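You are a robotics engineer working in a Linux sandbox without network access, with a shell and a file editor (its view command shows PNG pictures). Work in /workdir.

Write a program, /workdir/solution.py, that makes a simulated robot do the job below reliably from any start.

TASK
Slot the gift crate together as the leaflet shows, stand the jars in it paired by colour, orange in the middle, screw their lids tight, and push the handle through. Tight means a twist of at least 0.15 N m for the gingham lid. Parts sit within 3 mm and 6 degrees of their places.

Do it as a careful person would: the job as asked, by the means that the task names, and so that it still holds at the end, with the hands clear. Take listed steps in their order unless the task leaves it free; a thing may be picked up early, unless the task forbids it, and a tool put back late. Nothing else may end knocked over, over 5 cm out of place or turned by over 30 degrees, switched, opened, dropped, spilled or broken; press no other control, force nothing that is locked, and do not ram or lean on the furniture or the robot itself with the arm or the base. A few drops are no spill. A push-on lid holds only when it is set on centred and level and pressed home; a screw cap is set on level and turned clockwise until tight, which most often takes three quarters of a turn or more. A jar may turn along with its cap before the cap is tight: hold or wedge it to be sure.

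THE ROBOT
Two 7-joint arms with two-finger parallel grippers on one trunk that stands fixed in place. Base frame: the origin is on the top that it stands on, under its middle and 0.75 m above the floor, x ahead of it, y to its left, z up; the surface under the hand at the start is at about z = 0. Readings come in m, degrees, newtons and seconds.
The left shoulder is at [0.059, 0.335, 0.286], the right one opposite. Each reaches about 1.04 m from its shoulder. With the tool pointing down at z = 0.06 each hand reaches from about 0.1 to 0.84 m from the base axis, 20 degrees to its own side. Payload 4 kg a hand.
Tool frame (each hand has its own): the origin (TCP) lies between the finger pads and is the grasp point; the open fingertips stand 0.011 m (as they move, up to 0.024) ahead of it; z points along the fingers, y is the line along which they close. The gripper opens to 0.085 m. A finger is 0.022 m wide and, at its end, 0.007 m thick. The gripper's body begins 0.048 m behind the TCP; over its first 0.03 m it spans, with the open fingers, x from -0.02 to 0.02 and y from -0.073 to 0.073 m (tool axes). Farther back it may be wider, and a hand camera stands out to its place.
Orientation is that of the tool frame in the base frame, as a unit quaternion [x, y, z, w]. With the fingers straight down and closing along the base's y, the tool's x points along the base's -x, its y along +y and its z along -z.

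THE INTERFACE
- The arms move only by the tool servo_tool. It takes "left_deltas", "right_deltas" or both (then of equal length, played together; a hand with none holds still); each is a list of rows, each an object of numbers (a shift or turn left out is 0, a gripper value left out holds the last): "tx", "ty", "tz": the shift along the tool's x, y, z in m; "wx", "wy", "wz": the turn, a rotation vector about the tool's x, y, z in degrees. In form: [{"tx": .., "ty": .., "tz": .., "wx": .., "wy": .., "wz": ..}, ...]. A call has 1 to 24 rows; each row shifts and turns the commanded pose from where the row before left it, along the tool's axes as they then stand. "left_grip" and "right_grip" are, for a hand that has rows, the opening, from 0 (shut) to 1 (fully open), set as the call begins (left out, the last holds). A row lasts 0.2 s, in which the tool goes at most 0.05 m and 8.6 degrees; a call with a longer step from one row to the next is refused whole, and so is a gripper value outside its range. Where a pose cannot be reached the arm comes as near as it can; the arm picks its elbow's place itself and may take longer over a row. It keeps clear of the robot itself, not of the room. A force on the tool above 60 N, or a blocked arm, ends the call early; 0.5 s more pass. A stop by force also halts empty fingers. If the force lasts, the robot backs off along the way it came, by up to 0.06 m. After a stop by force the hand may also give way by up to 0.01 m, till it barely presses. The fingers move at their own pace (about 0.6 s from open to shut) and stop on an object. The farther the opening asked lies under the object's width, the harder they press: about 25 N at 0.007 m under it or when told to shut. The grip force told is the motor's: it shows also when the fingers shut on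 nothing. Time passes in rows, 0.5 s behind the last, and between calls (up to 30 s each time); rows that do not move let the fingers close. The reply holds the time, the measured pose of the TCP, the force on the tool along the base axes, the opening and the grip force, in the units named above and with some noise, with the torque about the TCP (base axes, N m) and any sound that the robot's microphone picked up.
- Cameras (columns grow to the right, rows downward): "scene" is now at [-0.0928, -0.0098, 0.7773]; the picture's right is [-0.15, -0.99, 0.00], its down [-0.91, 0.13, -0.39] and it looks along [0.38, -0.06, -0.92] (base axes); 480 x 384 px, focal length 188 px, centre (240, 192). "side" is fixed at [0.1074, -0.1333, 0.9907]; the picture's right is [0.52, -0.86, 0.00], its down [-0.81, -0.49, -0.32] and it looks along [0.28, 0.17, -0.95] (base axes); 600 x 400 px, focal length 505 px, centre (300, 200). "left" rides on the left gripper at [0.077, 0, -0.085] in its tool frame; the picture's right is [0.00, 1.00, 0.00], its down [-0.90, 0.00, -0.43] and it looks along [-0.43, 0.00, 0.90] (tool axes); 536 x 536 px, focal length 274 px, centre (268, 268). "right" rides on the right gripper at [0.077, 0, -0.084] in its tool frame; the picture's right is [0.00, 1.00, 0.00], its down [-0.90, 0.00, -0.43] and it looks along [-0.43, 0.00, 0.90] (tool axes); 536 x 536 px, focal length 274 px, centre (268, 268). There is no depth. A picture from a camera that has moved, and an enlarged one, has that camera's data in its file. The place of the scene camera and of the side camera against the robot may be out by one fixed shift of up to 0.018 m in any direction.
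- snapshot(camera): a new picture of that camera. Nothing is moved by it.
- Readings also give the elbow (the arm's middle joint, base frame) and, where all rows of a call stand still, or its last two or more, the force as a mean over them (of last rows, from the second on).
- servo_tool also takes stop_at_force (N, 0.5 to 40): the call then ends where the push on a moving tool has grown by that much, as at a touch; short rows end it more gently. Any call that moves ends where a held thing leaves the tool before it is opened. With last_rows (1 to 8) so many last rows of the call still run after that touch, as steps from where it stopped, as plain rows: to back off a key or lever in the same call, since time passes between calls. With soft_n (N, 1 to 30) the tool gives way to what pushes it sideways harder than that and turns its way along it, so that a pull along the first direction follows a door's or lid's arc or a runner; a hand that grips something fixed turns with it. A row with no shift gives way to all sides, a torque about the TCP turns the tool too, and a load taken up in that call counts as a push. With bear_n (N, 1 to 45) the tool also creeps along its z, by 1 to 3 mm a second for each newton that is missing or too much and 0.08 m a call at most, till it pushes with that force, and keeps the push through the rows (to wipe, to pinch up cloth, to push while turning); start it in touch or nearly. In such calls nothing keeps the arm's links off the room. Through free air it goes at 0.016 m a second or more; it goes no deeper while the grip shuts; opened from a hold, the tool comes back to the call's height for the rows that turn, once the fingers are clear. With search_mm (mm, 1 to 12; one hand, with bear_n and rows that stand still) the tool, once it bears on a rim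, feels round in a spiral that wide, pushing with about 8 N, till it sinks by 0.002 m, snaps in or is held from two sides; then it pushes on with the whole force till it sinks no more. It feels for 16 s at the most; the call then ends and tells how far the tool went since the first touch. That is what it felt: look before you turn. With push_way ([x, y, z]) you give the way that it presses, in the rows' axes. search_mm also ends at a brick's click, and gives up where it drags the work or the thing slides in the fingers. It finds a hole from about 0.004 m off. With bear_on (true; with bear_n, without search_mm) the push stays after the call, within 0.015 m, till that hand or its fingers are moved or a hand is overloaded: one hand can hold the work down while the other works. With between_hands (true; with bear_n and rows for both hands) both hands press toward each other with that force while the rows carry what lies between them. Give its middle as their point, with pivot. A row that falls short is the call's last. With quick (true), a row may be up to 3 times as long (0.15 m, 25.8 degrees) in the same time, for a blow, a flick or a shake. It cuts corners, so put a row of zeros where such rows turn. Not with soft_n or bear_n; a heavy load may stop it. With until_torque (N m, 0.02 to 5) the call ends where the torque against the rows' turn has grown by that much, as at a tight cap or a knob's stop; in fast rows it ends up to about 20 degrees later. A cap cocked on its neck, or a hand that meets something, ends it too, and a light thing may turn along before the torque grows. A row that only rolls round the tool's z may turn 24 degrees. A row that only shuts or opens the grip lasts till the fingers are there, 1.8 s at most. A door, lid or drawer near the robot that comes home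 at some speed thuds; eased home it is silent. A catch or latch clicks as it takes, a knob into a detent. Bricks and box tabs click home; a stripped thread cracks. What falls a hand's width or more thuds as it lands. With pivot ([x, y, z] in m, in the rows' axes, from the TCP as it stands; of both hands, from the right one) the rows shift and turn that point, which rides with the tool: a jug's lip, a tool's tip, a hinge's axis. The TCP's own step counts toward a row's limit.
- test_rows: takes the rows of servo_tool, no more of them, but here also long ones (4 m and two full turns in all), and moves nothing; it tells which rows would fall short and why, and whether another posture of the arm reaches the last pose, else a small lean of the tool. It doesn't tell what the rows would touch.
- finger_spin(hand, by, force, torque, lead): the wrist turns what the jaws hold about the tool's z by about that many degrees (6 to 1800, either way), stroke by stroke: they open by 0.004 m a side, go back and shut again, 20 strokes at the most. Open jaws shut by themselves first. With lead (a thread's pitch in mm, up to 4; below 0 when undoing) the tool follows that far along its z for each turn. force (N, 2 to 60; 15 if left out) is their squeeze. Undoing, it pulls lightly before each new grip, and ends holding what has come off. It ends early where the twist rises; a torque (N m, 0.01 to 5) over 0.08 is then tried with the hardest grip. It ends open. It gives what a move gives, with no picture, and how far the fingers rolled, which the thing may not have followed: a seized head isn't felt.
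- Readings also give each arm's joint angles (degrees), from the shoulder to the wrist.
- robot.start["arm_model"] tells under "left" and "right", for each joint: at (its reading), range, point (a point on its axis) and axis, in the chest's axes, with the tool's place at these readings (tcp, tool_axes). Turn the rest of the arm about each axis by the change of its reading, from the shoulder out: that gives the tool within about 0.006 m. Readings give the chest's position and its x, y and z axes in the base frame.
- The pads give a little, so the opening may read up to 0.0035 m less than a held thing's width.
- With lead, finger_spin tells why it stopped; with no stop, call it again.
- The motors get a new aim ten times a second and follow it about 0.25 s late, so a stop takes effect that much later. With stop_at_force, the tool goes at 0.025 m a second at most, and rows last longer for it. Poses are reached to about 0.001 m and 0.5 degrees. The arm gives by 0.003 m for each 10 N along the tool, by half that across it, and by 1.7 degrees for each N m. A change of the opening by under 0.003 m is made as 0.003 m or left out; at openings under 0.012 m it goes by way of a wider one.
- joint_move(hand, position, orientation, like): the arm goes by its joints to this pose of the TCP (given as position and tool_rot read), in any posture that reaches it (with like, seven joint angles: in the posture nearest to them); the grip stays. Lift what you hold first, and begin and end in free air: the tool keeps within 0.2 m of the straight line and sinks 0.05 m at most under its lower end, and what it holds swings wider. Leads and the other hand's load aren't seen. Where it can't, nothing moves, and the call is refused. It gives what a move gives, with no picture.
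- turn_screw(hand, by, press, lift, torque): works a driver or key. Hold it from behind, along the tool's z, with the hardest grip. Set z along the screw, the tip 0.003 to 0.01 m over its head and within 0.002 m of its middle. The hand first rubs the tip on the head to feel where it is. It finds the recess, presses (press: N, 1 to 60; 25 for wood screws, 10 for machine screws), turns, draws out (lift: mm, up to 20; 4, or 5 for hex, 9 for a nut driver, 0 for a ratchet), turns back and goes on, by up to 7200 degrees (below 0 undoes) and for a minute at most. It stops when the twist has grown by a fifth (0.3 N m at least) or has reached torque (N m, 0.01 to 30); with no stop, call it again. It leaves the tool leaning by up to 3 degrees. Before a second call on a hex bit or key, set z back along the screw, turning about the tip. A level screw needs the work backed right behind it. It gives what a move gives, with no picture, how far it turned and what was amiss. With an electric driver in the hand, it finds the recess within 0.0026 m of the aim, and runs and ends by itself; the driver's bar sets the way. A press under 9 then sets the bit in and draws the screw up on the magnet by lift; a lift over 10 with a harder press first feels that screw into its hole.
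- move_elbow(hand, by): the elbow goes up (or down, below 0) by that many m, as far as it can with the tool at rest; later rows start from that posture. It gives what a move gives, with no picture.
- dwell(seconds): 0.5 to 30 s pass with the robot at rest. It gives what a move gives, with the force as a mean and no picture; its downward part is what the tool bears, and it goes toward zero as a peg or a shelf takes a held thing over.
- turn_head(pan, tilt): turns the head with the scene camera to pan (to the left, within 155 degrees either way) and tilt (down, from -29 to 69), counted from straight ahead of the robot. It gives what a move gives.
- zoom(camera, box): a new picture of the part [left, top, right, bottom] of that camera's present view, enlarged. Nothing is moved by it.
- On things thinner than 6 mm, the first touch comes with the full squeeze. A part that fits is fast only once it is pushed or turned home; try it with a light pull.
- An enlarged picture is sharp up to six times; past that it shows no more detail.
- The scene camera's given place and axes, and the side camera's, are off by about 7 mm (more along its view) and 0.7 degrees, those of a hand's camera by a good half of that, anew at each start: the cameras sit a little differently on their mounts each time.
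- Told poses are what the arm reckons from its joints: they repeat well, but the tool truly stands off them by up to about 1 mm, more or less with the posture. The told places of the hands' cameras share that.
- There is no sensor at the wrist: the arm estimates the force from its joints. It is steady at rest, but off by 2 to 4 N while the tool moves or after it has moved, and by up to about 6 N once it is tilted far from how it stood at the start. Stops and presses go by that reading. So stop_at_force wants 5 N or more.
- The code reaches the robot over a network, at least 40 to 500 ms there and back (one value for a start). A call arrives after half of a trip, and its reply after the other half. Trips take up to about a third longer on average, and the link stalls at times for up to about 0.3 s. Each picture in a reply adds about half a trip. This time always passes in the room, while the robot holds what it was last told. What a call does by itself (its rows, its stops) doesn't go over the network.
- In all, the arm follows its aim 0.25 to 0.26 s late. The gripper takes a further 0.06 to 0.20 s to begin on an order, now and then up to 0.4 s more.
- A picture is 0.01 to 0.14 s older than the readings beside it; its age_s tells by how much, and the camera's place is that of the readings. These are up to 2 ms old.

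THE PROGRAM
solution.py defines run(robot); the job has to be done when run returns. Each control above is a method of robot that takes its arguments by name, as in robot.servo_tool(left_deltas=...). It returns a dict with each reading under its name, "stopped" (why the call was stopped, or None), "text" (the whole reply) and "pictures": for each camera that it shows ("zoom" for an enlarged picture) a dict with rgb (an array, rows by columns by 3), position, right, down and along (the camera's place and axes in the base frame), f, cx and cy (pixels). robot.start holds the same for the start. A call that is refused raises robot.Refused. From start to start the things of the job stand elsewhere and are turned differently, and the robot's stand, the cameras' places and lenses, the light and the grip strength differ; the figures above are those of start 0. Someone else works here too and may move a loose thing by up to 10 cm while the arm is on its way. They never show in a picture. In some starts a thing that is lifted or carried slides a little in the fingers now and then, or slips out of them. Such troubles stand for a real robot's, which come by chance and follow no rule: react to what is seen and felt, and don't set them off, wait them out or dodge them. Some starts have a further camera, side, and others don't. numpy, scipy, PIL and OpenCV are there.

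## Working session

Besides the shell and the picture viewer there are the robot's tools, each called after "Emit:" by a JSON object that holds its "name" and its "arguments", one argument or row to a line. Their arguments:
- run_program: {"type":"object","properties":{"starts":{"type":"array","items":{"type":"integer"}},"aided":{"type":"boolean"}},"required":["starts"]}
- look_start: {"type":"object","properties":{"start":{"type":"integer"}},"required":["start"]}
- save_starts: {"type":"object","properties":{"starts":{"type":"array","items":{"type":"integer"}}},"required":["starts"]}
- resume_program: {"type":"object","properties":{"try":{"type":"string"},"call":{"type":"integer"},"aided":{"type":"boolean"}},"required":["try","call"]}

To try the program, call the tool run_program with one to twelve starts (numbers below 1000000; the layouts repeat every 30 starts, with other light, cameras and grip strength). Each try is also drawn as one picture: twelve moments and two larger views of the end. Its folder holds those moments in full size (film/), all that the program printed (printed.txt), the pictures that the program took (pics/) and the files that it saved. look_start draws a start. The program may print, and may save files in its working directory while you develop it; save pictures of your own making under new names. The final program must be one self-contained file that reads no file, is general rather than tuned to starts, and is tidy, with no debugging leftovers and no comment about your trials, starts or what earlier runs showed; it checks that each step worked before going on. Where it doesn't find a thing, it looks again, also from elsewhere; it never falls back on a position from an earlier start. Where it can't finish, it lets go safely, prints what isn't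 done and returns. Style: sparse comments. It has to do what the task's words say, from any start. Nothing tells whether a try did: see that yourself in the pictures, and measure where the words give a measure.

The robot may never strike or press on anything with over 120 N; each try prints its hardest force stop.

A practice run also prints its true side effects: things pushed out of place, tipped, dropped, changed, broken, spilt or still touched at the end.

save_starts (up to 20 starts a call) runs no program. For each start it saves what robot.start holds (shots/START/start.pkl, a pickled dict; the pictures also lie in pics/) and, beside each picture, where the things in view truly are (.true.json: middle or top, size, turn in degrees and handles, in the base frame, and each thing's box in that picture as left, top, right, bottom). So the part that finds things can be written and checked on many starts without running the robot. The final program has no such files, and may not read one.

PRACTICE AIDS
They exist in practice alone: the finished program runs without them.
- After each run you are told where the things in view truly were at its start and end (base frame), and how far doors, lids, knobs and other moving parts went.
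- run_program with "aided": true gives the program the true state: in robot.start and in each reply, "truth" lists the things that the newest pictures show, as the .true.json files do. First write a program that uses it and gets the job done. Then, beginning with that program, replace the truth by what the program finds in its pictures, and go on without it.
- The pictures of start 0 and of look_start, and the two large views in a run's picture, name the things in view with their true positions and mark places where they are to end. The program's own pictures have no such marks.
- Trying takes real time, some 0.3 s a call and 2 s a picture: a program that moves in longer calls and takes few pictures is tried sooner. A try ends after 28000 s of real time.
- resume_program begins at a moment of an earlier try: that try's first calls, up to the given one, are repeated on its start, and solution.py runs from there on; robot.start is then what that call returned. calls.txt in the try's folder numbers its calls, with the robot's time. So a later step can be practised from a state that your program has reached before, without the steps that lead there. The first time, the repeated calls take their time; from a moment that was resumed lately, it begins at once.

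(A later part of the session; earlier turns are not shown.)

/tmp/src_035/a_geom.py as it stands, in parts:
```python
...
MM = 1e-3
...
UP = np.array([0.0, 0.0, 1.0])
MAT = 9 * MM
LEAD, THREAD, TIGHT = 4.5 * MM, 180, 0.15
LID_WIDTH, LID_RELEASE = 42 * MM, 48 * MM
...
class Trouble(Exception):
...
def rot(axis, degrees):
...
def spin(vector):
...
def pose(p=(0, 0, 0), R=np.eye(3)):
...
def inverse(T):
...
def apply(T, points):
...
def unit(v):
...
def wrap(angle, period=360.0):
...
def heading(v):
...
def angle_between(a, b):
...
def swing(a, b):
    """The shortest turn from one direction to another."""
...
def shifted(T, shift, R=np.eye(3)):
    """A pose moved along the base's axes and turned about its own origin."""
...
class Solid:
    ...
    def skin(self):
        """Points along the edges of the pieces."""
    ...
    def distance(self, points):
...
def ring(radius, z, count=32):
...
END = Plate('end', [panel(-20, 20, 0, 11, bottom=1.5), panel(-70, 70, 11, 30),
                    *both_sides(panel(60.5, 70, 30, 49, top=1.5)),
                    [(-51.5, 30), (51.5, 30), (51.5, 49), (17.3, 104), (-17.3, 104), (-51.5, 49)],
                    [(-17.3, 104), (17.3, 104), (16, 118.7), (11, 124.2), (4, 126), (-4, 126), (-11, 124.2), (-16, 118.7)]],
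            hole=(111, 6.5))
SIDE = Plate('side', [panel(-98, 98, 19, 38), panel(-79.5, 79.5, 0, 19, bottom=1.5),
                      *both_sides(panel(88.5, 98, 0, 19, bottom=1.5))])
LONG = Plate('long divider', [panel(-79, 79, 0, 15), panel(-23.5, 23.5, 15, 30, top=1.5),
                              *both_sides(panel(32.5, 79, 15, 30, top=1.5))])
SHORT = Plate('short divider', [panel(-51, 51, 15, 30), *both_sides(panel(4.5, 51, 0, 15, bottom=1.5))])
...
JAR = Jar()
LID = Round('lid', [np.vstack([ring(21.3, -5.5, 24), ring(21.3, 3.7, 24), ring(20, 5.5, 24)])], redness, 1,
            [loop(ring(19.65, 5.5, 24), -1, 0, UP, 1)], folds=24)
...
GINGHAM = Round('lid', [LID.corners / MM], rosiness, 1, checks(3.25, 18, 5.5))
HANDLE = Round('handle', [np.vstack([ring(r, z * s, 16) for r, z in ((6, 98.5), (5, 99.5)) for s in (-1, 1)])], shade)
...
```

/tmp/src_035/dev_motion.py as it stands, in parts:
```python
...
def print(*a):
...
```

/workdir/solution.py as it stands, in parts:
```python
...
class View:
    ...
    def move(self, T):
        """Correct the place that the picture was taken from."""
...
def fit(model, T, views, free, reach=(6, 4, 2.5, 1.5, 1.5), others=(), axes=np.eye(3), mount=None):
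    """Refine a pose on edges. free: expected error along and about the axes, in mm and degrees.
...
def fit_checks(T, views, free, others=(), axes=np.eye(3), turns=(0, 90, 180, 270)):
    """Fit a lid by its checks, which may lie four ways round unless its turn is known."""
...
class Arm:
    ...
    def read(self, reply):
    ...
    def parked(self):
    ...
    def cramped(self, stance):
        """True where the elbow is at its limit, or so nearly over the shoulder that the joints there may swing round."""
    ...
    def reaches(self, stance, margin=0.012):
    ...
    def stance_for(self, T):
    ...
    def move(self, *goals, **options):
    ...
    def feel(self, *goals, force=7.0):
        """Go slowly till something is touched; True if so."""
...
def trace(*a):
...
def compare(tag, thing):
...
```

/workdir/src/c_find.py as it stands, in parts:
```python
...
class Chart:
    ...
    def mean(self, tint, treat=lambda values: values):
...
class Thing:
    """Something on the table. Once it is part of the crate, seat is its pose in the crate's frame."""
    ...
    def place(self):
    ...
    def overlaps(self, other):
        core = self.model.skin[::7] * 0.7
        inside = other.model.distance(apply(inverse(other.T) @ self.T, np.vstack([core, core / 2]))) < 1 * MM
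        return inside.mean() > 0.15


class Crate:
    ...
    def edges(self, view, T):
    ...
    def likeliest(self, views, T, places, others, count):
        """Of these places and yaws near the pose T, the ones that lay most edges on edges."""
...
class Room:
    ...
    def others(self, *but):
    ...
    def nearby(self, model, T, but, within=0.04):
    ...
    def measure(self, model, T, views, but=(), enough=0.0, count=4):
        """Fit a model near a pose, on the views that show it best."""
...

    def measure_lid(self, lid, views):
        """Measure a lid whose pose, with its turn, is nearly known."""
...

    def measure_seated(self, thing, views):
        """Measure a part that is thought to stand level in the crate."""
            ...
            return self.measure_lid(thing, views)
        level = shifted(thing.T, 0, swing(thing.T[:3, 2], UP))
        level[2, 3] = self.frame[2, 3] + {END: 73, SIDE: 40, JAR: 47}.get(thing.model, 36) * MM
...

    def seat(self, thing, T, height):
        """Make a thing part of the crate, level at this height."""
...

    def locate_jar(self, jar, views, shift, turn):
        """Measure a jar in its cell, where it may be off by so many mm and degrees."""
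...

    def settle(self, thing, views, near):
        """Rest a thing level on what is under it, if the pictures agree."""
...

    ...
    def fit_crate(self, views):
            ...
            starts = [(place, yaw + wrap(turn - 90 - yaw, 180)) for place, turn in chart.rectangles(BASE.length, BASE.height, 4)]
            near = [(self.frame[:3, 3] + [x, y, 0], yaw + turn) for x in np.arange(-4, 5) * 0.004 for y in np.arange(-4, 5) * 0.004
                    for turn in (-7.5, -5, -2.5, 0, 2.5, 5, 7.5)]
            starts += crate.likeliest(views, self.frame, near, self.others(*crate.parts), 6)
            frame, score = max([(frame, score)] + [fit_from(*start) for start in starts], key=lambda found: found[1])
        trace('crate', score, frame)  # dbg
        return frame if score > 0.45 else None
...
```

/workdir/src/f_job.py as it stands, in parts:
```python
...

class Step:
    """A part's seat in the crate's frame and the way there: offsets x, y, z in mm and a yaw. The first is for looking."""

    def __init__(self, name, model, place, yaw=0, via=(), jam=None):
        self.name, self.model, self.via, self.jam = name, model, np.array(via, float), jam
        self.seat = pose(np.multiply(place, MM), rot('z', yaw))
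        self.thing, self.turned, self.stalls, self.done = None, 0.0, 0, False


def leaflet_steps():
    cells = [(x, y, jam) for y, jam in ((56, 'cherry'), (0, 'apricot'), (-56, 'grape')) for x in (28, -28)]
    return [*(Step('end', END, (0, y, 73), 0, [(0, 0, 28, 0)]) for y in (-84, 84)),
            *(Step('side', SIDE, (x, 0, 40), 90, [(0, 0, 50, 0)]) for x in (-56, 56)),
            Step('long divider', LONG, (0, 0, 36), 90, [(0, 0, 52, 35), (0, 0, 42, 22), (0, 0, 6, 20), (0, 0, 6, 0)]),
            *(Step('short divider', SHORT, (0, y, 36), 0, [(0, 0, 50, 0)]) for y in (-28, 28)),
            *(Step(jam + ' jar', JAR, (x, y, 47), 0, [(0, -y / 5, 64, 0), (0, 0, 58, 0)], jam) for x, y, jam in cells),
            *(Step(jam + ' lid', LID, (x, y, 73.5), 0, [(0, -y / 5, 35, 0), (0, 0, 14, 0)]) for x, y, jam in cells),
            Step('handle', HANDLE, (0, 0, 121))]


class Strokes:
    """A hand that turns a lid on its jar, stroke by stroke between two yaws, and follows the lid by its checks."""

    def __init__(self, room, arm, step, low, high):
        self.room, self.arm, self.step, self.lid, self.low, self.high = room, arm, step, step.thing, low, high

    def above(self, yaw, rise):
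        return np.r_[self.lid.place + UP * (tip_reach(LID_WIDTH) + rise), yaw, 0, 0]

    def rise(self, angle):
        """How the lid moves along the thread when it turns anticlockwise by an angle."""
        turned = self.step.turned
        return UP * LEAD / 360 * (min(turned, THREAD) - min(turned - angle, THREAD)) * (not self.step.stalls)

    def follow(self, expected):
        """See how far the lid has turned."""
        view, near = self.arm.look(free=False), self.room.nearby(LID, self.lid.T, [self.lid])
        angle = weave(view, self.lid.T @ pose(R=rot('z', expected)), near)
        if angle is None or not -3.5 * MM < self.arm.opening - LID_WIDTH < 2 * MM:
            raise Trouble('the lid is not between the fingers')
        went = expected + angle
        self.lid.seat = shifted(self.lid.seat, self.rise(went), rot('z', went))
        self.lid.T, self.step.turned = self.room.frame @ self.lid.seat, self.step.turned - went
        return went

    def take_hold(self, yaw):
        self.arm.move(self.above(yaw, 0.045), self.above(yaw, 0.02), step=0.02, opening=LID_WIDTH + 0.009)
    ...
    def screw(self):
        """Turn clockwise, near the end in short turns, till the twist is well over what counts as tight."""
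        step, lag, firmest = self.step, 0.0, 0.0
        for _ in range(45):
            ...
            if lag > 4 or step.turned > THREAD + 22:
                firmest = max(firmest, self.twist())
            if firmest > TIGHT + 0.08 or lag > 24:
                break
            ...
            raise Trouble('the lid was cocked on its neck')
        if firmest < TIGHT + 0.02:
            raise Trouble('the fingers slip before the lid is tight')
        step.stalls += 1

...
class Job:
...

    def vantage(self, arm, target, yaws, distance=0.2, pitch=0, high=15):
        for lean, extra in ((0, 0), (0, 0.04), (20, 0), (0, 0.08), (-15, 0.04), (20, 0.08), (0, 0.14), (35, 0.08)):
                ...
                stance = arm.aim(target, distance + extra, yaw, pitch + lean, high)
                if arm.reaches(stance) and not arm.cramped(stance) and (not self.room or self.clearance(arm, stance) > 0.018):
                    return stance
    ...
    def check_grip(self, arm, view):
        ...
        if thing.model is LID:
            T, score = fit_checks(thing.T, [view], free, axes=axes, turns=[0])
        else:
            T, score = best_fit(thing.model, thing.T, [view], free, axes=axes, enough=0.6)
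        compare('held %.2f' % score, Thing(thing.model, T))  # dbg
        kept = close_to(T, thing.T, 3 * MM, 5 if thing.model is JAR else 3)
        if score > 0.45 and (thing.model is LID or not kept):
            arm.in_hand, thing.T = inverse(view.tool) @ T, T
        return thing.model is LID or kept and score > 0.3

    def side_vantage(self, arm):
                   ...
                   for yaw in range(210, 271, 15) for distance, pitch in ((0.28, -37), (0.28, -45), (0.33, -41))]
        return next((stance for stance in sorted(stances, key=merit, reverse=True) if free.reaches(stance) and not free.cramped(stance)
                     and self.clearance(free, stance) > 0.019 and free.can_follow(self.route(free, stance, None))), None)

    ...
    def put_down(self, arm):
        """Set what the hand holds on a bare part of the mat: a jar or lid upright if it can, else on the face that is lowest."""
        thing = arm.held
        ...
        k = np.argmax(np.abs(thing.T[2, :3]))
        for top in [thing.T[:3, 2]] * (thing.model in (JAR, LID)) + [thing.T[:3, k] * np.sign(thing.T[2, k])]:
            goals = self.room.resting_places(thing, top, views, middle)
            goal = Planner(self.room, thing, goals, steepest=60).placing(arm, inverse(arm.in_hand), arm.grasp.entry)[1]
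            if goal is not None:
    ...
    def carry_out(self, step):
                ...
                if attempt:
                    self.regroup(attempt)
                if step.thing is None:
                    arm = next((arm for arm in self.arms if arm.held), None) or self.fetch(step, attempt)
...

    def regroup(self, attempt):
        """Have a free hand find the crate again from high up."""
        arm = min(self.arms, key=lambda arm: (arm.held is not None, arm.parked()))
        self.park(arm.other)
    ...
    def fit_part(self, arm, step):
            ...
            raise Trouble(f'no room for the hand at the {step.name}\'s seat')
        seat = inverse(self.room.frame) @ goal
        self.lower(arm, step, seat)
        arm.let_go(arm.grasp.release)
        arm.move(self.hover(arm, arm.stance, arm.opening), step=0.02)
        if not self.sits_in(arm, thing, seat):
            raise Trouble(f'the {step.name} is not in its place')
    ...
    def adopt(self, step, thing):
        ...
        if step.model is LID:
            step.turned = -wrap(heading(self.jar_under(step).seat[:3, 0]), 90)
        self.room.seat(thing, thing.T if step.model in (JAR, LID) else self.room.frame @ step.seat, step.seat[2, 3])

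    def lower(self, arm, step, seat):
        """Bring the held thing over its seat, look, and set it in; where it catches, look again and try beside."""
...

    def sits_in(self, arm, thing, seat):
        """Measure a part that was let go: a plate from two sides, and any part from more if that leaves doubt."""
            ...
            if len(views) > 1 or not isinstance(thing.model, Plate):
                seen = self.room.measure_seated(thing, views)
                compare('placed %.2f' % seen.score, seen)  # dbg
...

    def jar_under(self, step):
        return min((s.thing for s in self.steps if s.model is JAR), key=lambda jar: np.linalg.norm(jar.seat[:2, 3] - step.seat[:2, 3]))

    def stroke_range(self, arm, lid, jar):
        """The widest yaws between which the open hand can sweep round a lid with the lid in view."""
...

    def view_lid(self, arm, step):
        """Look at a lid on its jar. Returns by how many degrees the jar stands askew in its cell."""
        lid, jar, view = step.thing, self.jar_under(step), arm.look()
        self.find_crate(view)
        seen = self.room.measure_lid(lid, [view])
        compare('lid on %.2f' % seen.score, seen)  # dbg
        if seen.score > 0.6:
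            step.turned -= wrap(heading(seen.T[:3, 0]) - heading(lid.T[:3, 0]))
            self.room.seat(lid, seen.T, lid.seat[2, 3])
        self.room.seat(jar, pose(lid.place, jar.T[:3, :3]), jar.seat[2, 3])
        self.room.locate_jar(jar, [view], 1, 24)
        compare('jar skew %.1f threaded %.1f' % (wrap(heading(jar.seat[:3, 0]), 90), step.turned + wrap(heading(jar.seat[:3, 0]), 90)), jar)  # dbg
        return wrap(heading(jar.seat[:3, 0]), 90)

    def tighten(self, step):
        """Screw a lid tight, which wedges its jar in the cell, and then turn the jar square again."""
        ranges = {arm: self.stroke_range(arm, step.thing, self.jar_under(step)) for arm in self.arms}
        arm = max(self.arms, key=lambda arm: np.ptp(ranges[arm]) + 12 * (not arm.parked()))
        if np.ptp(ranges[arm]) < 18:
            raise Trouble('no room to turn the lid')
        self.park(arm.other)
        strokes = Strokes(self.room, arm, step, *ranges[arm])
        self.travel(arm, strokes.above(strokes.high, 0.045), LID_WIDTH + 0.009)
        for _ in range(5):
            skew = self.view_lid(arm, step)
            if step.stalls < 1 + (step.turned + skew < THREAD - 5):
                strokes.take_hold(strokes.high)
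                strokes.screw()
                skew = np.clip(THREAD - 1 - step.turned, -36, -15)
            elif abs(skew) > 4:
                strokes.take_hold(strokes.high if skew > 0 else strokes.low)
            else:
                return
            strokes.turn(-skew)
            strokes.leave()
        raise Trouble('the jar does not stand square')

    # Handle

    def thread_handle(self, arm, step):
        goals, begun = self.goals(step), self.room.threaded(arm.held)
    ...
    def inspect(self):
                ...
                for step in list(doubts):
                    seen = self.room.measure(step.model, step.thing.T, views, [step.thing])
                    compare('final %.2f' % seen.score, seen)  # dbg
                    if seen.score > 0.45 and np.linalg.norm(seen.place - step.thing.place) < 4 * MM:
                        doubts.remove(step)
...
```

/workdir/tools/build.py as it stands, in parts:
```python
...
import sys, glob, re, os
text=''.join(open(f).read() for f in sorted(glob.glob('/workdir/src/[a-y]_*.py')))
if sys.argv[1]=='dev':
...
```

```bash
cd /workdir && rm -rf /tmp/src_037 && cp -r src /tmp/src_037 && cat > tools/e1.py <<'EOF'
from ed import sub
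import re
def cut(f,a,b):
    p='/workdir/src/'+f; s=open(p).read(); i=s.index(a); j=s.index(b,i); return s[i:j]
F='f_job.py'
sub(F,cut(F,'class Step:','class Strokes:'),'''class Step:
    """A part's seat in the crate's frame and the way there: offsets x, y, z in mm and a yaw. The first is for looking."""

    def __init__(self, name, model, place, yaw=0, via=(), jam=None, under=None):
        self.name, self.model, self.via, self.jam, self.under = name, model, np.array(via, float), jam, under
        self.seat = pose(np.multiply(place, MM), rot('z', yaw))
        self.thing, self.done = None, False
        # For a lid: degrees turned clockwise in all, and back again since it got tight.
        self.turned, self.eased = 0.0, None


def leaflet_steps():
    cells = [(x, y, jam) for y, jam in ((56, 'cherry'), (0, 'apricot'), (-56, 'grape')) for x in (28, -28)]
    jars = [Step(jam + ' jar', JAR, (x, y, 47), 0, [(0, -y / 5, 64, 0), (0, 0, 58, 0)], jam) for x, y, jam in cells]
    return [*(Step('end', END, (0, y, 73), 0, [(0, 0, 28, 0)]) for y in (-84, 84)),
            *(Step('side', SIDE, (x, 0, 40), 90, [(0, 0, 50, 0)]) for x in (-56, 56)),
            Step('long divider', LONG, (0, 0, 36), 90, [(0, 0, 52, 35), (0, 0, 42, 22), (0, 0, 6, 20), (0, 0, 6, 0)]),
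            *(Step('short divider', SHORT, (0, y, 36), 0, [(0, 0, 50, 0)]) for y in (-28, 28)),
            *jars,
            *(Step(jam + ' lid', LID, (x, y, 73.5), 0, [(0, -y / 5, 35, 0), (0, 0, 14, 0)], under=jar)
              for (x, y, jam), jar in zip(cells, jars)),
            Step('handle', HANDLE, (0, 0, 121))]


class Lowering:
    """A hand that brings the held part over its seat, looks, and sets it in."""

    def __init__(self, job, arm, step, seat):
        self.job, self.room, self.arm, self.part, self.step, self.seat = job, job.room, arm, arm.held, step, seat

    def stance(self, x, y, z, yaw=0):
        goal = self.room.frame @ shifted(self.seat, np.array([x, y, z]) * MM, rot('z', yaw))
        return self.arm.stance_for(goal @ inverse(self.arm.in_hand))

    def above(self, rise, turn=0):
        return self.stance(*self.step.via[0] + [0, 0, rise, turn])

    def look(self, rise, turn=0, doubt=False):
        self.job.travel(self.arm, self.above(rise, turn))
        view = self.arm.look()
        doubt |= not self.job.check_grip(self.arm, view)
        self.job.find_crate(view)
        if doubt and self.part.model is not LID:
            self.job.sight(self.arm, view)
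        return view

    def press(self, *path):
        """Go along a path till the part bears. Returns how many mm too high it stops."""
        self.arm.feel(*path, force=5.5 if self.part.model is LID else 8)
        trace('lowered', (self.part.place[2] - (self.room.frame @ self.seat)[2, 3]) / MM); compare('lowered', self.part)  # dbg
        return (self.part.place[2] - (self.room.frame @ self.seat)[2, 3]) / MM

    def descend(self, x, y):
        path = [self.stance(*offset + [x, y, 0, 0]) for offset in self.step.via]
        self.arm.move(path[0], path[0], step=0.01)
        return path, self.press(*path[1:], self.stance(x, y, -2.5))

    def give_up(self, path):
        self.arm.move(*[stance for stance in path[::-1] if stance[2] > self.arm.stance[2]] or [path[0]], step=0.01)

    def set_part(self):
        """Where the part catches, look again and try beside."""
        for attempt, (x, y) in enumerate(((0, 0), (0, 0), (1.5, 0), (-1.5, 0), (0, 1.5), (0, -1.5))):
            self.look(30, doubt=attempt > 0 or self.part.model is not JAR)
            self.look(0)
            path, high = self.descend(x, y)
            if high < (9 if self.part.model is JAR else 4):
                return
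            self.give_up(path)
        raise Trouble(f'the {self.part.model.name} catches')

    def find_neck(self):
        """Measure the jar from several sides: from one, the foot of its neck can pass for the top."""
        turns = [turn for turn in (-65, 65, -125, 125) if self.job.is_free(self.arm, self.above(55, turn), 0.012)]
        views = [self.look(55, turn) for turn in (*turns[:2], 0)]
        self.look(0)
        jar = self.step.under.thing
        self.room.locate_jar(jar, views)
        compare('jar', jar)  # dbg
        self.seat[:2, 3] = jar.seat[:2, 3]

    def set_lid(self):
        """Feel for the neck from just above its rim. A lid that rests on the rim tips in the fingers, away from the neck."""
        arm, aim, lowest = self.arm, np.zeros(3), 4.5
        round_about = iter([*ring(1.6, 0, 6)[[1, 4, 2, 5, 0, 3]], *ring(3.1, 0, 8)])
        self.find_neck()
        path, high = self.descend(0, 0)
        for _ in range(14):
            seen = self.job.check_grip(arm, arm.look(free=False))
            lean = self.room.frame[:3, :3].T @ self.part.T[:3, 2] * [1, 1, 0]
            tilt = angle_between(self.part.T[:3, 2], UP)
            if tilt < 3.5 and high < 1.5 and (seen or high < 0.9):
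                return
            if tilt < 3.5 and high < lowest - 0.3:
                lowest, high = high, self.press(arm.stance - np.r_[UP * (high + 2.5) * MM, 0, 0, 0])
                continue
            aim, lowest = next(round_about) if tilt < 3.5 else aim - 1.6 * unit(lean), 4.5
            if high > 7.5 or not seen or tilt > 16 or self.job.clearance(arm, self.stance(*aim), but=[self.part, self.step.under.thing]) < 0.5 * MM:
                break
            arm.move(arm.stance + np.r_[UP * (9 - high) * MM, 0, 0, 0], *[self.stance(*aim + 9 * UP)] * 2, step=0.004)
            high = self.press(self.stance(*aim - 2.5 * UP))
        self.give_up(path)
        raise Trouble('the lid catches')


''')
sub(F,"* (not self.step.stalls)","* (self.step.eased is None)")
sub(F,"""self.step.turned - went
        return went""","""self.step.turned - went
        if self.step.eased is not None:
            self.step.eased += went
        return went""")
sub(F,"step, lag, firmest = self.step, 0.0, 0.0","step, lag, twists = self.step, 0.0, [0.0]")
sub(F,"""                firmest = max(firmest, self.twist())
            if firmest > TIGHT + 0.08 or lag > 24:""","""                twists.append(self.twist())
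            if np.mean(twists[-2:]) > TIGHT + 0.06 or lag > 24:""")
sub(F,"if firmest < TIGHT + 0.02:","if max(twists) < TIGHT + 0.02:")
sub(F,"step.stalls += 1","step.eased = 0.0")
sub(F,"""    def vantage(self, arm, target""","""    def is_free(self, arm, stance, margin):
        return arm.reaches(stance) and not arm.cramped(stance) and (not self.room or self.clearance(arm, stance) > margin)

    def vantage(self, arm, target""")
sub(F,"if arm.reaches(stance) and not arm.cramped(stance) and (not self.room or self.clearance(arm, stance) > 0.018):","if self.is_free(arm, stance, 0.018):")
sub(F,"""if free.reaches(stance) and not free.cramped(stance)
                     and self.clearance(free, stance) > 0.019 and free""","""
                     if self.is_free(free, stance, 0.019) and free""")
sub(F,"reverse=True) \n","reverse=True)\n")
sub(F,"""            T, score = fit_checks(thing.T, [view], free, axes=axes, turns=[0])
""","""            T, score = fit_checks(thing.T, [view], free, axes=axes, turns=[0])
            for tilt in (-15, 15, -30, 30, -45, 45):
                if score < 0.6:
                    tipped = shifted(thing.T, 0, spin(axes[:, 1] * np.radians(tilt)))
                    T, score = max((T, score), fit_checks(tipped, [view], free, axes=axes, turns=[0]), key=lambda found: found[1])
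""")
sub(F,"return thing.model is LID or kept and score > 0.3","return score > 0.45 if thing.model is LID else kept and score > 0.3")
sub(F,'''a jar or lid upright if it can, else on the face that is lowest."""''','''a jar or lid upright, else on its lowest face, else as it is."""''')
sub(F,"""        for top in [thing.T[:3, 2]] * (thing.model in (JAR, LID)) + [thing.T[:3, k] * np.sign(thing.T[2, k])]:
            goals = self.room.resting_places(thing, top, views, middle)
""","""        tops = [thing.T[:3, 2]] * (thing.model in (JAR, LID)) + [thing.T[:3, k] * np.sign(thing.T[2, k]), -arm.tool[:3, 2]]
        for lift, top in product((0, 6 * MM), tops):
            goals = [shifted(T, UP * lift) for T in self.room.resting_places(thing, top, views, middle)]
""")
sub(F,"""                    self.regroup(attempt)
""","""                    self.regroup(step, attempt)
""")
sub(F,'''    def regroup(self, attempt):
        """Have a free hand find the crate again from high up."""
''','''    def regroup(self, step, attempt):
        """Have a free hand find the crate again from high up. Now and then start afresh, and see what lies in the way."""
        for arm in self.arms:
            if arm.held and attempt % 3 == 2:
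                self.put_down(arm)
                self.lost = (self.room.frame @ step.seat)[:3, 3]
''')
sub(F,"""        seat = inverse(self.room.frame) @ goal
        self.lower(arm, step, seat)
""","""        lowering = Lowering(self, arm, step, inverse(self.room.frame) @ goal)
        lowering.set_lid() if step.model is LID else lowering.set_part()
""")
sub(F,"self.sits_in(arm, thing, seat):","self.sits_in(arm, thing, lowering.seat):")
sub(F,"self.jar_under(step).seat[:3, 0]), 90)\n        self.room.seat","step.under.thing.seat[:3, 0]), 90)\n        self.room.seat")
sub(F,cut(F,"    def lower(self, arm, step, seat):","    def sits_in"),"")
sub(F,"seen = self.room.measure_seated(thing, views)","seen = self.room.measure_seated(thing, views, seat)")
sub(F,cut(F,"    def jar_under","    def stroke_range"),"")
sub(F,cut(F,"    def view_lid","    # Handle"),'''    def view_lid(self, arm, step):
        """Look at a lid on its jar, and note where both stand."""
        lid, jar, view = step.thing, step.under.thing, arm.look()
        self.find_crate(view)
        seen = self.room.measure_seated(lid, [view], step.seat)
        compare('lid on %.2f' % seen.score, seen)  # dbg
        if seen.score > 0.5 and np.linalg.norm((seen.place - (self.room.frame @ step.seat)[:3, 3])[:2]) < 4 * MM:
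            step.turned -= wrap(heading(seen.T[:3, 0]) - heading(lid.T[:3, 0]))
            self.room.seat(lid, seen.T, lid.seat[2, 3])
        self.room.seat(jar, pose(lid.place, jar.T[:3, :3]), jar.seat[2, 3])
        return view

    def jar_skew(self, step, view):
        """How far a closed jar stands askew in its cell, by the thread, by the turn since it wedged, and by sight."""
        jar, reckoned = step.under.thing, [THREAD - 0.5 - step.turned, step.eased - WEDGED]
        square = pose(jar.place, self.room.frame[:3, :3])
        skew = np.median([*reckoned, self.room.jar_turn(jar, square, view, np.mean(reckoned))])
        trace('jar skew %.1f' % skew, reckoned, self.room.jar_turn(jar, square, view, np.mean(reckoned)))  # dbg
        self.room.seat(jar, square @ pose(R=rot('z', skew)), jar.seat[2, 3])
        compare('skewed', jar)  # dbg
        return skew

    def tighten(self, step):
        """Screw a lid tight, which wedges its jar in the cell, and then turn the jar square again."""
        ranges = {arm: self.stroke_range(arm, step.thing, step.under.thing) for arm in self.arms}
        arm = max(self.arms, key=lambda arm: np.ptp(ranges[arm]) + 12 * (not arm.parked()))
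        if np.ptp(ranges[arm]) < 18:
            step.thing.seat[:2, 3] = step.seat[:2, 3]
            raise Trouble('no room to turn the lid')
        self.park(arm.other)
        strokes = Strokes(self.room, arm, step, *ranges[arm])
        self.travel(arm, strokes.above(strokes.high, 0.045), LID_WIDTH + 0.009)
        for _ in range(5):
            view = self.view_lid(arm, step)
            if step.eased is None:
                strokes.take_hold(strokes.high)
                strokes.screw()
                skew = np.clip(THREAD - 1 - step.turned, -WEDGED - 5, -WEDGED + 5)
            else:
                skew = self.jar_skew(step, view)
                if abs(skew) < 3.5:
                    return
                strokes.take_hold(strokes.high if skew > 0 else strokes.low)
            strokes.turn(-skew)
            strokes.leave()
        raise Trouble('the jar does not stand square')

''')
sub(F,"""                    seen = self.room.measure(step.model, step.thing.T, views, [step.thing])
""","""                    seen = (self.room.measure_seated(step.thing, best_views(views, step.thing.place[None], 4), step.seat) if step.model is LID
                            else self.room.measure(step.model, step.thing.T, views, [step.thing]))
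""")
sub(F,"np.linalg.norm(seen.place - step.thing.place) < 4 * MM:","np.linalg.norm(seen.place - step.thing.place) < 4.5 * MM:")
sub('a_geom.py',"LEAD, THREAD, TIGHT = 4.5 * MM, 180, 0.15","LEAD, THREAD, WEDGED, TIGHT = 4.5 * MM, 180, 27.5, 0.15")
C='c_find.py'
sub(C,cut(C,"    def measure_lid","        level = shifted(thing.T, 0, swing(thing.T[:3, 2], UP))"),'''    def measure_seated(self, thing, views, seat):
        """Measure a part that is thought to stand level at a seat. A lid's checks repeat, so a fit far from it counts less."""
        if thing.model is LID:
            T, near = pose([*(self.frame @ seat)[:2, 3], thing.place[2]], thing.T[:3, :3]), self.nearby(LID, thing.T, [thing])
            fits = [fit_checks(shifted(T, beside), views, (2, 2, 2.5, 6, 6, 3), near, turns=[0]) for beside in [0, *ring(3 * MM, 0, 6)]]
            return Thing(LID, *max(fits, key=lambda found: found[1] - 60 * max(np.linalg.norm((found[0] - T)[:2, 3]) - 2.5 * MM, 0)))
''')
sub(C,cut(C,"    def locate_jar","    def settle"),'''    def locate_jar(self, jar, views):
        """Measure where an open jar stands in its cell."""
        T, score = max((fit(JAR, shifted(jar.T, beside), views, (2, 2, 0, 0, 0, 6), (4, 3, 2, 1.5, 1.5), self.nearby(JAR, jar.T, [jar]))
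                        for beside in [0, *ring(3 * MM, 0, 6)]), key=lambda found: found[1])
        trace('locate jar', score)  # dbg
        if score > 0.55:
            self.seat(jar, T, jar.seat[2, 3])

    def jar_turn(self, jar, T, view, about):
        """How far a jar at the pose T is turned, given roughly how far."""
        fits = [fit(JAR, T @ pose(R=rot('z', about + more)), [view], (0.5, 0.5, 0, 0, 0, 5), (4, 3, 2, 1.5, 1.5), self.nearby(JAR, T, [jar]))
                for more in (0, -8, 8)]
        return wrap(heading(max(fits, key=lambda found: found[1])[0][:3, 0]) - heading(T[:3, 0]))

''')
sub(C,"""        core = self.model.skin[::7] * 0.7
""","""        if self.model is LID and other.model is JAR:
            return other.model.distance(apply(inverse(other.T) @ self.T, [UP * LID.height / 2]))[0] < -1 * MM
        core = self.model.skin[::7] * 0.7
""")
sub(C,"""            near = [(self.frame[:3, 3] + [x, y, 0], yaw + turn) for x in np.arange(-4, 5) * 0.004 for y in np.arange(-4, 5) * 0.004
                    for turn in (-7.5, -5, -2.5, 0, 2.5, 5, 7.5)]
            starts += crate.likeliest(views, self.frame, near, self.others(*crate.parts), 6)
            frame, score = max([(frame, score)] + [fit_from(*start) for start in starts], key=lambda found: found[1])
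""","""            for shifts, turns in ((4, 3), (11, 12)):
                near = [(self.frame[:3, 3] + [0.004 * x, 0.004 * y, 0], yaw + 2.5 * turn)
                        for x, y, turn in product(*[range(-count, count + 1) for count in (shifts, shifts, turns)])]
                starts += crate.likeliest(views, self.frame, near, self.others(*crate.parts), 6)
                frame, score = max([(frame, score)] + [fit_from(*start) for start in starts], key=lambda found: found[1])
                if score > 0.5:
                    break
                starts = []
""")
EOF
cd tools && python3 e1.py && cd .. && python3 tools/build.py dev && grep -n "jar_under\|stalls\|measure_lid\|locate_jar" solution.py; cat > tools/t3.py <<'EOF'
from off import *
import time
job,vs=job_at('runs/037_start123',523); room=job.room
views=[v for v in vs if 504<v.call<=523]
print([(t.place.round(3),t.score) for t in room.rummage(LID,views,np.array([0.3115,0.0543,0.075]))])
for run,c in (('125',508),('133',571),('133',579)):
    job,vs=job_at('runs/037_start'+run,c); room=job.room; v=vs[-1]; room.track_crate([v])
    lid=min([t for t in room.things if t.model is LID],key=lambda t:np.linalg.norm(t.place-[0.37,0.056,0.07]))
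    jar=min([t for t in room.things if t.model is JAR],key=lambda t:np.linalg.norm(t.place-[0.37,0.056,0.047]))
    s=room.measure_seated(lid,[v],pose([0.028,0.056,0.0735])); print(s.place,s.score)
    print(room.jar_turn(jar,pose([*s.place[:2],0.047],room.frame[:3,:3]),v,0 if c<579 else -24))
vs=replay('runs/037_start133'); job,_=job_at('runs/037_start133',579); room=job.room
for v in [v for v in vs if v.call>579][:6]:
    t=time.time(); print(v.call,room.fit_crate([v]) is not None,time.time()-t)
EOF
python3 tools/t3.py
```

```text
2640 lines
1004:    def locate_jar(self, jar, views):
1637:        self.room.locate_jar(jar, views)
[(array([0.312, 0.04 , 0.07 ]), np.float64(0.7460003681056733))]
crate 0.671 [341.4  -0.5   0.6] y-0.08
[0.3693 0.0561 0.0696] 0.809999133601947
0.04533295408316462
crate 0.6318 [341.6  -0.9   0.5] y0.22
[0.3707 0.0555 0.0706] 0.5918176932429444
-0.04850007937207579
crate 0.5626 [342.2  -1.    1.5] y0.08
[0.3683 0.0547 0.0708] 0.5711777141088527
-24.58115090664984
crate 0.4079 [328.7  15.6   1.2] y-21.51
584 False 3.32072114944458
crate 0.4951 [325.7   9.    0.4] y-21.52
589 True 3.340998649597168
crate 0.5119 [324.3  15.8   0.6] y-25.14
591 True 3.335482120513916
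crate 0.5109 [324.3  15.6   0.4] y-25.11
593 True 3.354311227798462
crate 0.501 [325.9  17.8   1.6] y-24.69
596 True 3.6508665084838867
crate 0.618 [325.4  16.7   3.4] y-24.73
601 True 3.9274561405181885
```

```bash
cd /workdir && python3 tools/build.py dev runs/037_start123/state13.pkl && grep "=== step 13" runs/037_start123/log.txt
```

```text
2640 lines
395 860 === step 13 cherry lid real 830
```

Emit:
{"name": "resume_program", "arguments": {
  "try": "037_start123",
  "call": 395,
  "aided": true
}}

```text
start 123: the program ran to its end; ended at 1987 s after 544 calls; force stops 0; side effects: none; picture: runs/038_start123/film.png
truly, at the start (base frame, m): crate end middle [0.348, 0.22, 0.072], turned -90.0 degrees; crate side middle [0.515, 0.27, 0.028], turned -90.0 degrees; short divider middle [0.227, 0.051, 0.015], turned -72.0 degrees; crate end middle [0.292, 0.22, 0.072], turned -90.0 degrees; crate side middle [0.463, 0.27, 0.028], turned -90.0 degrees; short divider middle [0.455, -0.07, 0.024], turned -90.0 degrees; long divider middle [0.408, 0.27, 0.024], turned -90.0 degrees; little cherry jam jar middle [0.522, -0.184, 0.035], turned 3.0 degrees; little cherry jam jar middle [0.437, -0.25, 0.035], turned -90.0 degrees; little apricot jam jar middle [0.507, -0.259, 0.035], turned 92.0 degrees; little apricot jam jar middle [0.437, -0.33, 0.035], turned -90.0 degrees; little grape jam jar middle [0.513, -0.33, 0.035], turned -90.0 degrees; little grape jam jar middle [0.437, -0.17, 0.035], turned -90.0 degrees; crate handle middle [0.515, 0.0, 0.023], turned 0.0 degrees; gingham lid middle [0.361, -0.17, 0.015], turned -90.0 degrees; gingham lid middle [0.207, -0.107, 0.006], turned 61.0 degrees
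truly, at the end (base frame, m): crate end middle [0.34, 0.086, 0.073], turned 180.0 degrees; crate side middle [0.284, 0.001, 0.04], turned -90.0 degrees; short divider middle [0.34, 0.029, 0.036], turned 179.0 degrees; crate end middle [0.34, -0.084, 0.073], turned 180.0 degrees; crate side middle [0.396, 0.001, 0.04], turned -90.0 degrees; short divider middle [0.34, -0.027, 0.036], turned -2.0 degrees; long divider middle [0.34, 0.001, 0.036], turned -89.0 degrees; little cherry jam jar middle [0.312, 0.057, 0.047], turned 0.0 degrees; little cherry jam jar middle [0.369, 0.057, 0.047], turned -87.0 degrees; little apricot jam jar middle [0.367, 0.002, 0.047], turned 91.0 degrees; little apricot jam jar middle [0.312, 0.002, 0.047], turned -90.0 degrees; little grape jam jar middle [0.37, -0.056, 0.047], turned 0.0 degrees; little grape jam jar middle [0.312, -0.055, 0.047], turned -89.0 degrees; crate handle middle [0.34, 0.0, 0.12], turned 43.0 degrees; gingham lid middle [0.312, 0.002, 0.071], turned 17.0 degrees; gingham lid middle [0.369, 0.057, 0.071], turned 32.0 degrees
The crate is packed.
```

```bash
cd /workdir && grep -E "=== step|jar jar|lowered [-0-9]|skew|twist [-0-9.]+$|TROUBLE|held [01]|final" runs/038_start123/log.txt | grep -v " stroke " | cut -c1-130 | head -120
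```

```text
395 0 === step 13 cherry lid real 426
409 894 held 0.71 lid err [0.6 1.2 1.3] true [0.368 0.045 0.163] yaw -124.7/145.0 tilt 0.5/0
411 900 held 0.80 lid err [-0.2  0.7  0.3] true [0.369 0.045 0.162] yaw 4.5/-85.0 tilt 0.3/0
413 904 held 0.79 lid err [-0.3  1.3  0.8] true [0.368 0.044 0.166] yaw -59.7/-150.0 tilt 0.4/0
415 906 held 0.71 lid err [0.1 1.2 0.9] true [0.368 0.044 0.108] yaw -59.6/-150.0 tilt 0.1/0
415 906 jar jar err [ 0.2  1.1 -0. ] true [0.368 0.055 0.047] yaw -0.1/-90.0 tilt 0.3/0
417 912 lowered 0.6533
418 912 held 0.32 lid err [0.1 1.4 1.5] true [0.368 0.055 0.073] yaw -59.5/-150.0 tilt 0.1/0
458 993 twist 0.18
462 999 twist 0.29
473 1017 jar skew 2.3 (1.007 4.5) 2.291
473 1017 skewed jar err [ 0.5  0.4 -0.1] true [0.368 0.055 0.047] yaw 2.3/-88.0 tilt 0.1/0
473 1017 === step 14 cherry lid real 581
488 1059 held 0.76 lid [313.7  45.2 164. ] y-34.91 tilt 0.2
490 1065 held 0.77 lid [313.6  45.3 163.9] y95.01 tilt 0.3
492 1070 held 0.71 lid [312.8  45.1 163.4] y30.33 tilt 0.5
494 1072 held 0.72 lid [312.8  45.1 107.9] y30.21 tilt 0.5
494 1072 jar jar err [ 0.1  0.  -0.2] true [0.311 0.056 0.047] yaw 2.1/2.0 tilt 0.2/0
496 1078 lowered 0.2608
497 1078 held 0.19 lid [311.1  56.3  73.3] y29.16 tilt 0.7
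532 1153 twist 0.24
536 1160 twist 0.16
543 1172 twist 0.27
554 1191 jar skew 1.8 (0.01189 1.787) 2.273
554 1191 skewed jar err [0.1 0.5 0. ] true [0.312 0.057 0.047] yaw 1.8/0.0 tilt 0.1/0
554 1191 === step 15 apricot lid real 764
568 1227 held 0.88 lid [367.1  -0.9 162.1] y-19.83 tilt 0.5
570 1233 held 0.82 lid [367.8   0.5 162.8] y110.16 tilt 0.6
572 1237 held 0.88 lid [367.6   0.  164.6] y44.96 tilt 0.0
574 1240 held 0.86 lid [367.4   0.3 109.3] y44.95 tilt 0.0
574 1240 jar jar err [ 0.3 -0.2 -0. ] true [ 0.368 -0.001  0.047] yaw -1.8/88.0 tilt 0.1/0
576 1246 lowered -0.2221
577 1246 held 0.80 lid [368.7  -1.6  73.1] y44.98 tilt 0.3
606 1306 twist 0.15
610 1312 twist 0.52
616 1322 jar skew -1.0 (-1.527 0.003615) -1.044
616 1322 skewed jar err [0.6 0.3 0. ] true [0.366 0.    0.047] yaw -0.9/89.0 tilt 0.1/0
616 1322 === step 16 apricot lid real 891
631 1362 held 0.74 lid err [0.8 0.6 1. ] true [0.312 0.    0.163] yaw -9.6/-99.0 tilt 0.4/1
633 1369 held 0.85 lid err [-0.3  0.6  1.3] true [0.313 0.    0.163] yaw 160.0/70.0 tilt 0.2/1
636 1378 held 0.78 lid err [0.8 0.2 0.6] true [0.311 0.001 0.163] yaw -74.7/-165.0 tilt 0.4/1
638 1381 held 0.76 lid err [0.7 0.6 0.3] true [0.312 0.    0.109] yaw -74.6/-164.0 tilt 0.3/1
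638 1381 jar jar err [-0.   0.3  0. ] true [0.312 0.    0.047] yaw -0.1/-90.0 tilt 0.1/0
640 1387 lowered 0.4898
641 1387 held 0.78 lid err [0.3 0.  0.8] true [0.311 0.    0.073] yaw -74.4/-164.0 tilt 0.2/1
670 1448 twist 0.12
674 1454 twist 0.16
678 1460 twist 0.06
682 1467 twist 0.37
688 1476 jar skew 2.1 (2.24 1.302) 2.075
688 1476 skewed jar err [ 0.6  1.5 -0.1] true [0.31  0.    0.047] yaw 2.1/-87.0 tilt 0.2/0
688 1476 === step 17 grape lid real 1030
702 1511 held 0.71 lid [366.8 -44.3 163.7] y69.85 tilt 0.6
704 1517 held 0.76 lid [367.9 -43.9 163.5] y-160.07 tilt 0.5
706 1524 held 0.79 lid [367.9 -43.7 163.5] y135.27 tilt 0.4
708 1527 held 0.75 lid [368.1 -43.  109.1] y135.20 tilt 0.1
708 1527 jar jar err [0.1 0.5 0.1] true [ 0.369 -0.056  0.047] yaw 90.5/0.0 tilt 0.1/0
710 1532 lowered -0.1348
711 1532 held 0.73 lid [369.6 -56.1  73.4] y135.21 tilt 0.2
757 1616 twist 0.23
761 1623 twist 0.4
767 1632 jar skew 0.1 (-0.04308 2.516) 0.144
767 1632 skewed jar err [0.7 1.2 0.1] true [ 0.37  -0.056  0.047] yaw 0.1/-1.0 tilt 0.2/0
767 1632 === step 18 grape lid real 1164
781 1666 held 0.73 lid [314.1 -41.8 163.4] y-34.71 tilt 0.3
783 1671 held 0.83 lid [313.1 -44.3 163.5] y94.79 tilt 0.5
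785 1675 held 0.82 lid [311.9 -43.8 163. ] y30.36 tilt 0.2
787 1678 held 0.80 lid [312.5 -43.2 108.7] y29.86 tilt 0.3
787 1678 jar jar err [ 0.4 -0.3 -0. ] true [ 0.311 -0.056  0.047] yaw 0.1/-90.0 tilt 0.1/0
789 1684 lowered 0.278
790 1684 held 0.69 lid [311.8 -56.1  73.5] y30.35 tilt 0.3
834 1762 twist 0.16
838 1769 twist 0.34
849 1786 jar skew 1.0 (-0.06338 1.5) 0.9563
849 1786 skewed jar err [0.5 1.  0. ] true [ 0.312 -0.055  0.047] yaw 0.9/-89.0 tilt 0.1/0
849 1786 === step 19 handle real 1279
863 1810 held 0.95 handle err [ 1.1 -0.7 -0.7] true [ 0.339 -0.204  0.17 ] yaw 109.9/-33.0 tilt 90.5/88
931 1955 === step 20 None real 1396
938 1974 final 0.71 end err [ 0.8  0.1 -1. ] true [ 0.34  -0.084  0.073] yaw 0.1/180.0 tilt 0.0/0
938 1974 final 0.55 end err [ 0.2 -0.3 -0.2] true [0.34  0.086 0.073] yaw -0.0/180.0 tilt 1.5/1
938 1974 final 0.90 side err [ 0.3 -0.3 -0. ] true [0.284 0.001 0.04 ] yaw 90.1/-90.0 tilt 0.0/0
938 1974 final 0.87 side err [ 0.6 -0.4 -0. ] true [0.396 0.001 0.04 ] yaw 89.9/-90.0 tilt 0.0/0
938 1974 final 0.77 long divider err [ 0.5  0.  -0. ] true [0.34  0.001 0.036] yaw 90.9/-89.0 tilt 0.0/0
938 1974 final 0.82 short divider err [ 1.3  0.  -0. ] true [ 0.34  -0.027  0.036] yaw -1.4/-2.0 tilt 0.0/0
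938 1974 final 0.77 short divider err [-0.5 -1.3 -0.1] true [0.34  0.029 0.036] yaw -0.8/179.0 tilt 3.8/0
938 1974 final 0.75 lid err [ 0.4 -0.4 -0.5] true [0.369 0.057 0.071] yaw 122.6/32.0 tilt 0.8/0
938 1974 final 0.76 lid [312.4  56.9  70.4] y-151.48 tilt 0.6
938 1974 final 0.84 lid [368.    1.9  70.4] y-132.06 tilt 0.7
938 1974 final 0.89 lid err [-0.  -0.4 -0.6] true [0.312 0.002 0.071] yaw 106.8/17.0 tilt 0.7/0
938 1974 final 0.79 lid [369.9 -56.2  70.5] y-44.87 tilt 0.4
938 1974 final 0.74 lid [312.3 -54.8  70.4] y-149.36 tilt 0.6
938 1974 final 0.81 handle err [ 0.4 -0.1  0. ] true [0.34 0.   0.12] yaw -89.6/43.0 tilt 89.8/90
```

```bash
cd /workdir && cat > tools/t3.py <<'EOF'
from off import *
ims=[]
for c in (418,497,577,711):
    job,vs=job_at('runs/038_start123',c); room=job.room; v=vs[-1]; arm=[a for a in job.arms if a.held][0]; t=arm.held; t.T=v.tool@arm.in_hand
    for near in ((),room.nearby(LID,t.T,[t]),[x for x in room.nearby(LID,t.T,[t]) if x[0] is not JAR]):
        T,s=fit_checks(t.T,[v],(3,0.7,2,0.4,5,6),near,axes=v.tool[:3,:3],turns=[0]); print(c,s,T[:3,3],angle_between(T[:3,2],UP))
    ims.append(crop(v,t.place,80,2.2,[(GINGHAM.edges(v,T)[0],(0,255,0))]))
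sheet(ims,4)
EOF
python3 tools/t3.py
```

```text
Traceback (most recent call last):
  File "/workdir/tools/t3.py", line 4, in <module>
    job,vs=job_at('runs/038_start123',c); room=job.room; v=vs[-1]; arm=[a for a in job.arms if a.held][0]; t=arm.held; t.T=v.tool@arm.in_hand
           ~~~~~~^^^^^^^^^^^^^^^^^^^^^^^
  File "/workdir/tools/off.py", line 50, in job_at
    job=Job(rb); job.room=R(v.info['things'], state or run+'/state0.pkl')
                          ~^^^^^^^^^^^^^^^^^^^^^^^^^^^^^^^^^^^^^^^^^^^^^^
  File "/workdir/tools/off.py", line 31, in __init__
    st=pickle.load(open(state,'rb')); s.__dict__.update(st['rest'])
                   ~~~~^^^^^^^^^^^^
FileNotFoundError: [Errno 2] No such file or directory: 'runs/038_start123/state0.pkl'
```

View /workdir/v/m.png

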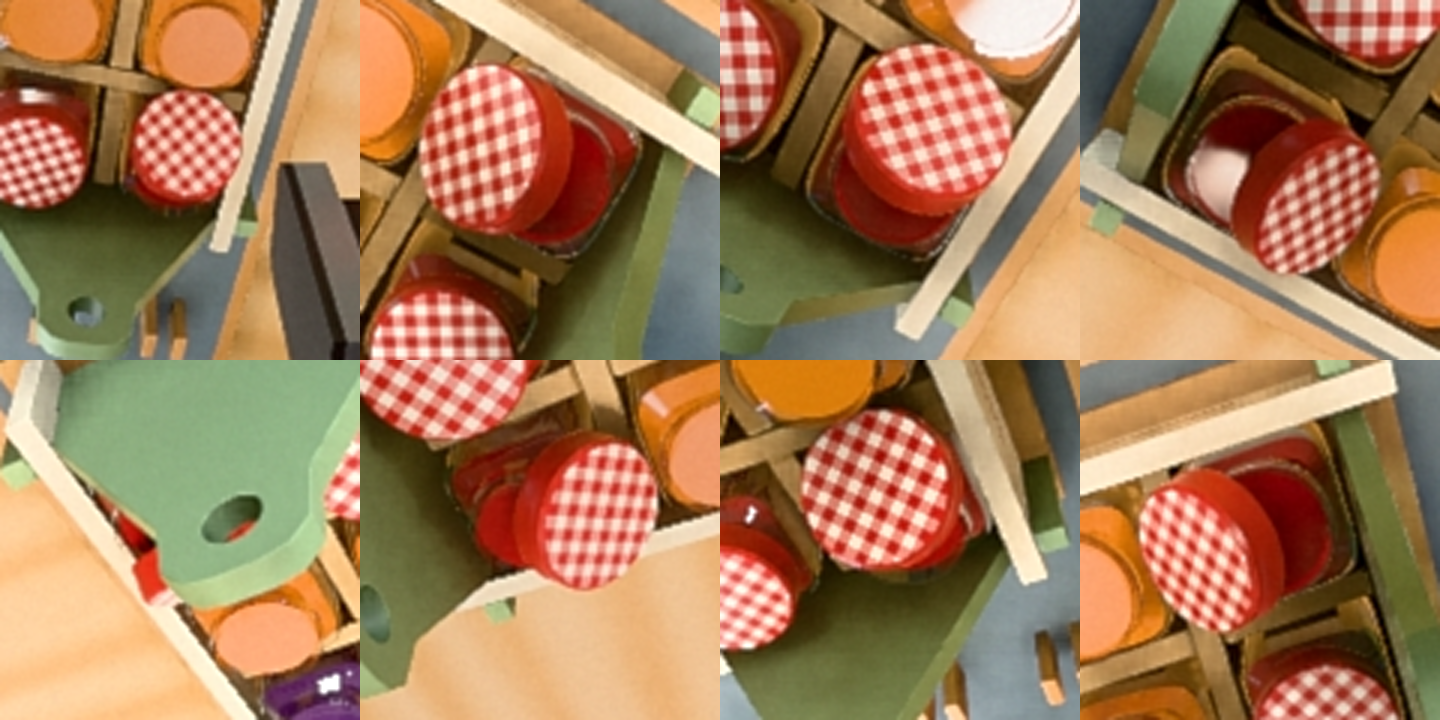

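```bash
cd /workdir && sed -i "s#state or run+'/state0.pkl'#state or sorted(glob.glob(run+'/state*.pkl'))[0]#" tools/off.py && python3 tools/t3.py
```

```text
418 0.3235357828872179 [0.3681 0.0564 0.0745] 0.09541494199604382
418 0.6025820760033059 [0.3681 0.0564 0.0745] 0.1839491839649452
418 0.6025820760033059 [0.3681 0.0564 0.0745] 0.1839491839649452
497 0.18661782534007365 [0.3111 0.0563 0.0733] 0.6693780875305362
497 0.0 [0.3111 0.0565 0.0734] 0.17319896870992138
497 0.0 [0.3111 0.0565 0.0734] 0.17319896870992138
577 0.8015259382618898 [ 0.3687 -0.0016  0.0731] 0.27245105646938883
577 0.8015259382618898 [ 0.3687 -0.0016  0.0731] 0.27245105646938883
577 0.8015259382618898 [ 0.3687 -0.0016  0.0731] 0.27245105646938883
711 0.7287844293171136 [ 0.3696 -0.0561  0.0734] 0.21554574336910828
711 0.7287844293171136 [ 0.3696 -0.0561  0.0734] 0.21554574336910828
711 0.7287844293171136 [ 0.3696 -0.0561  0.0734] 0.21554574336910828
```

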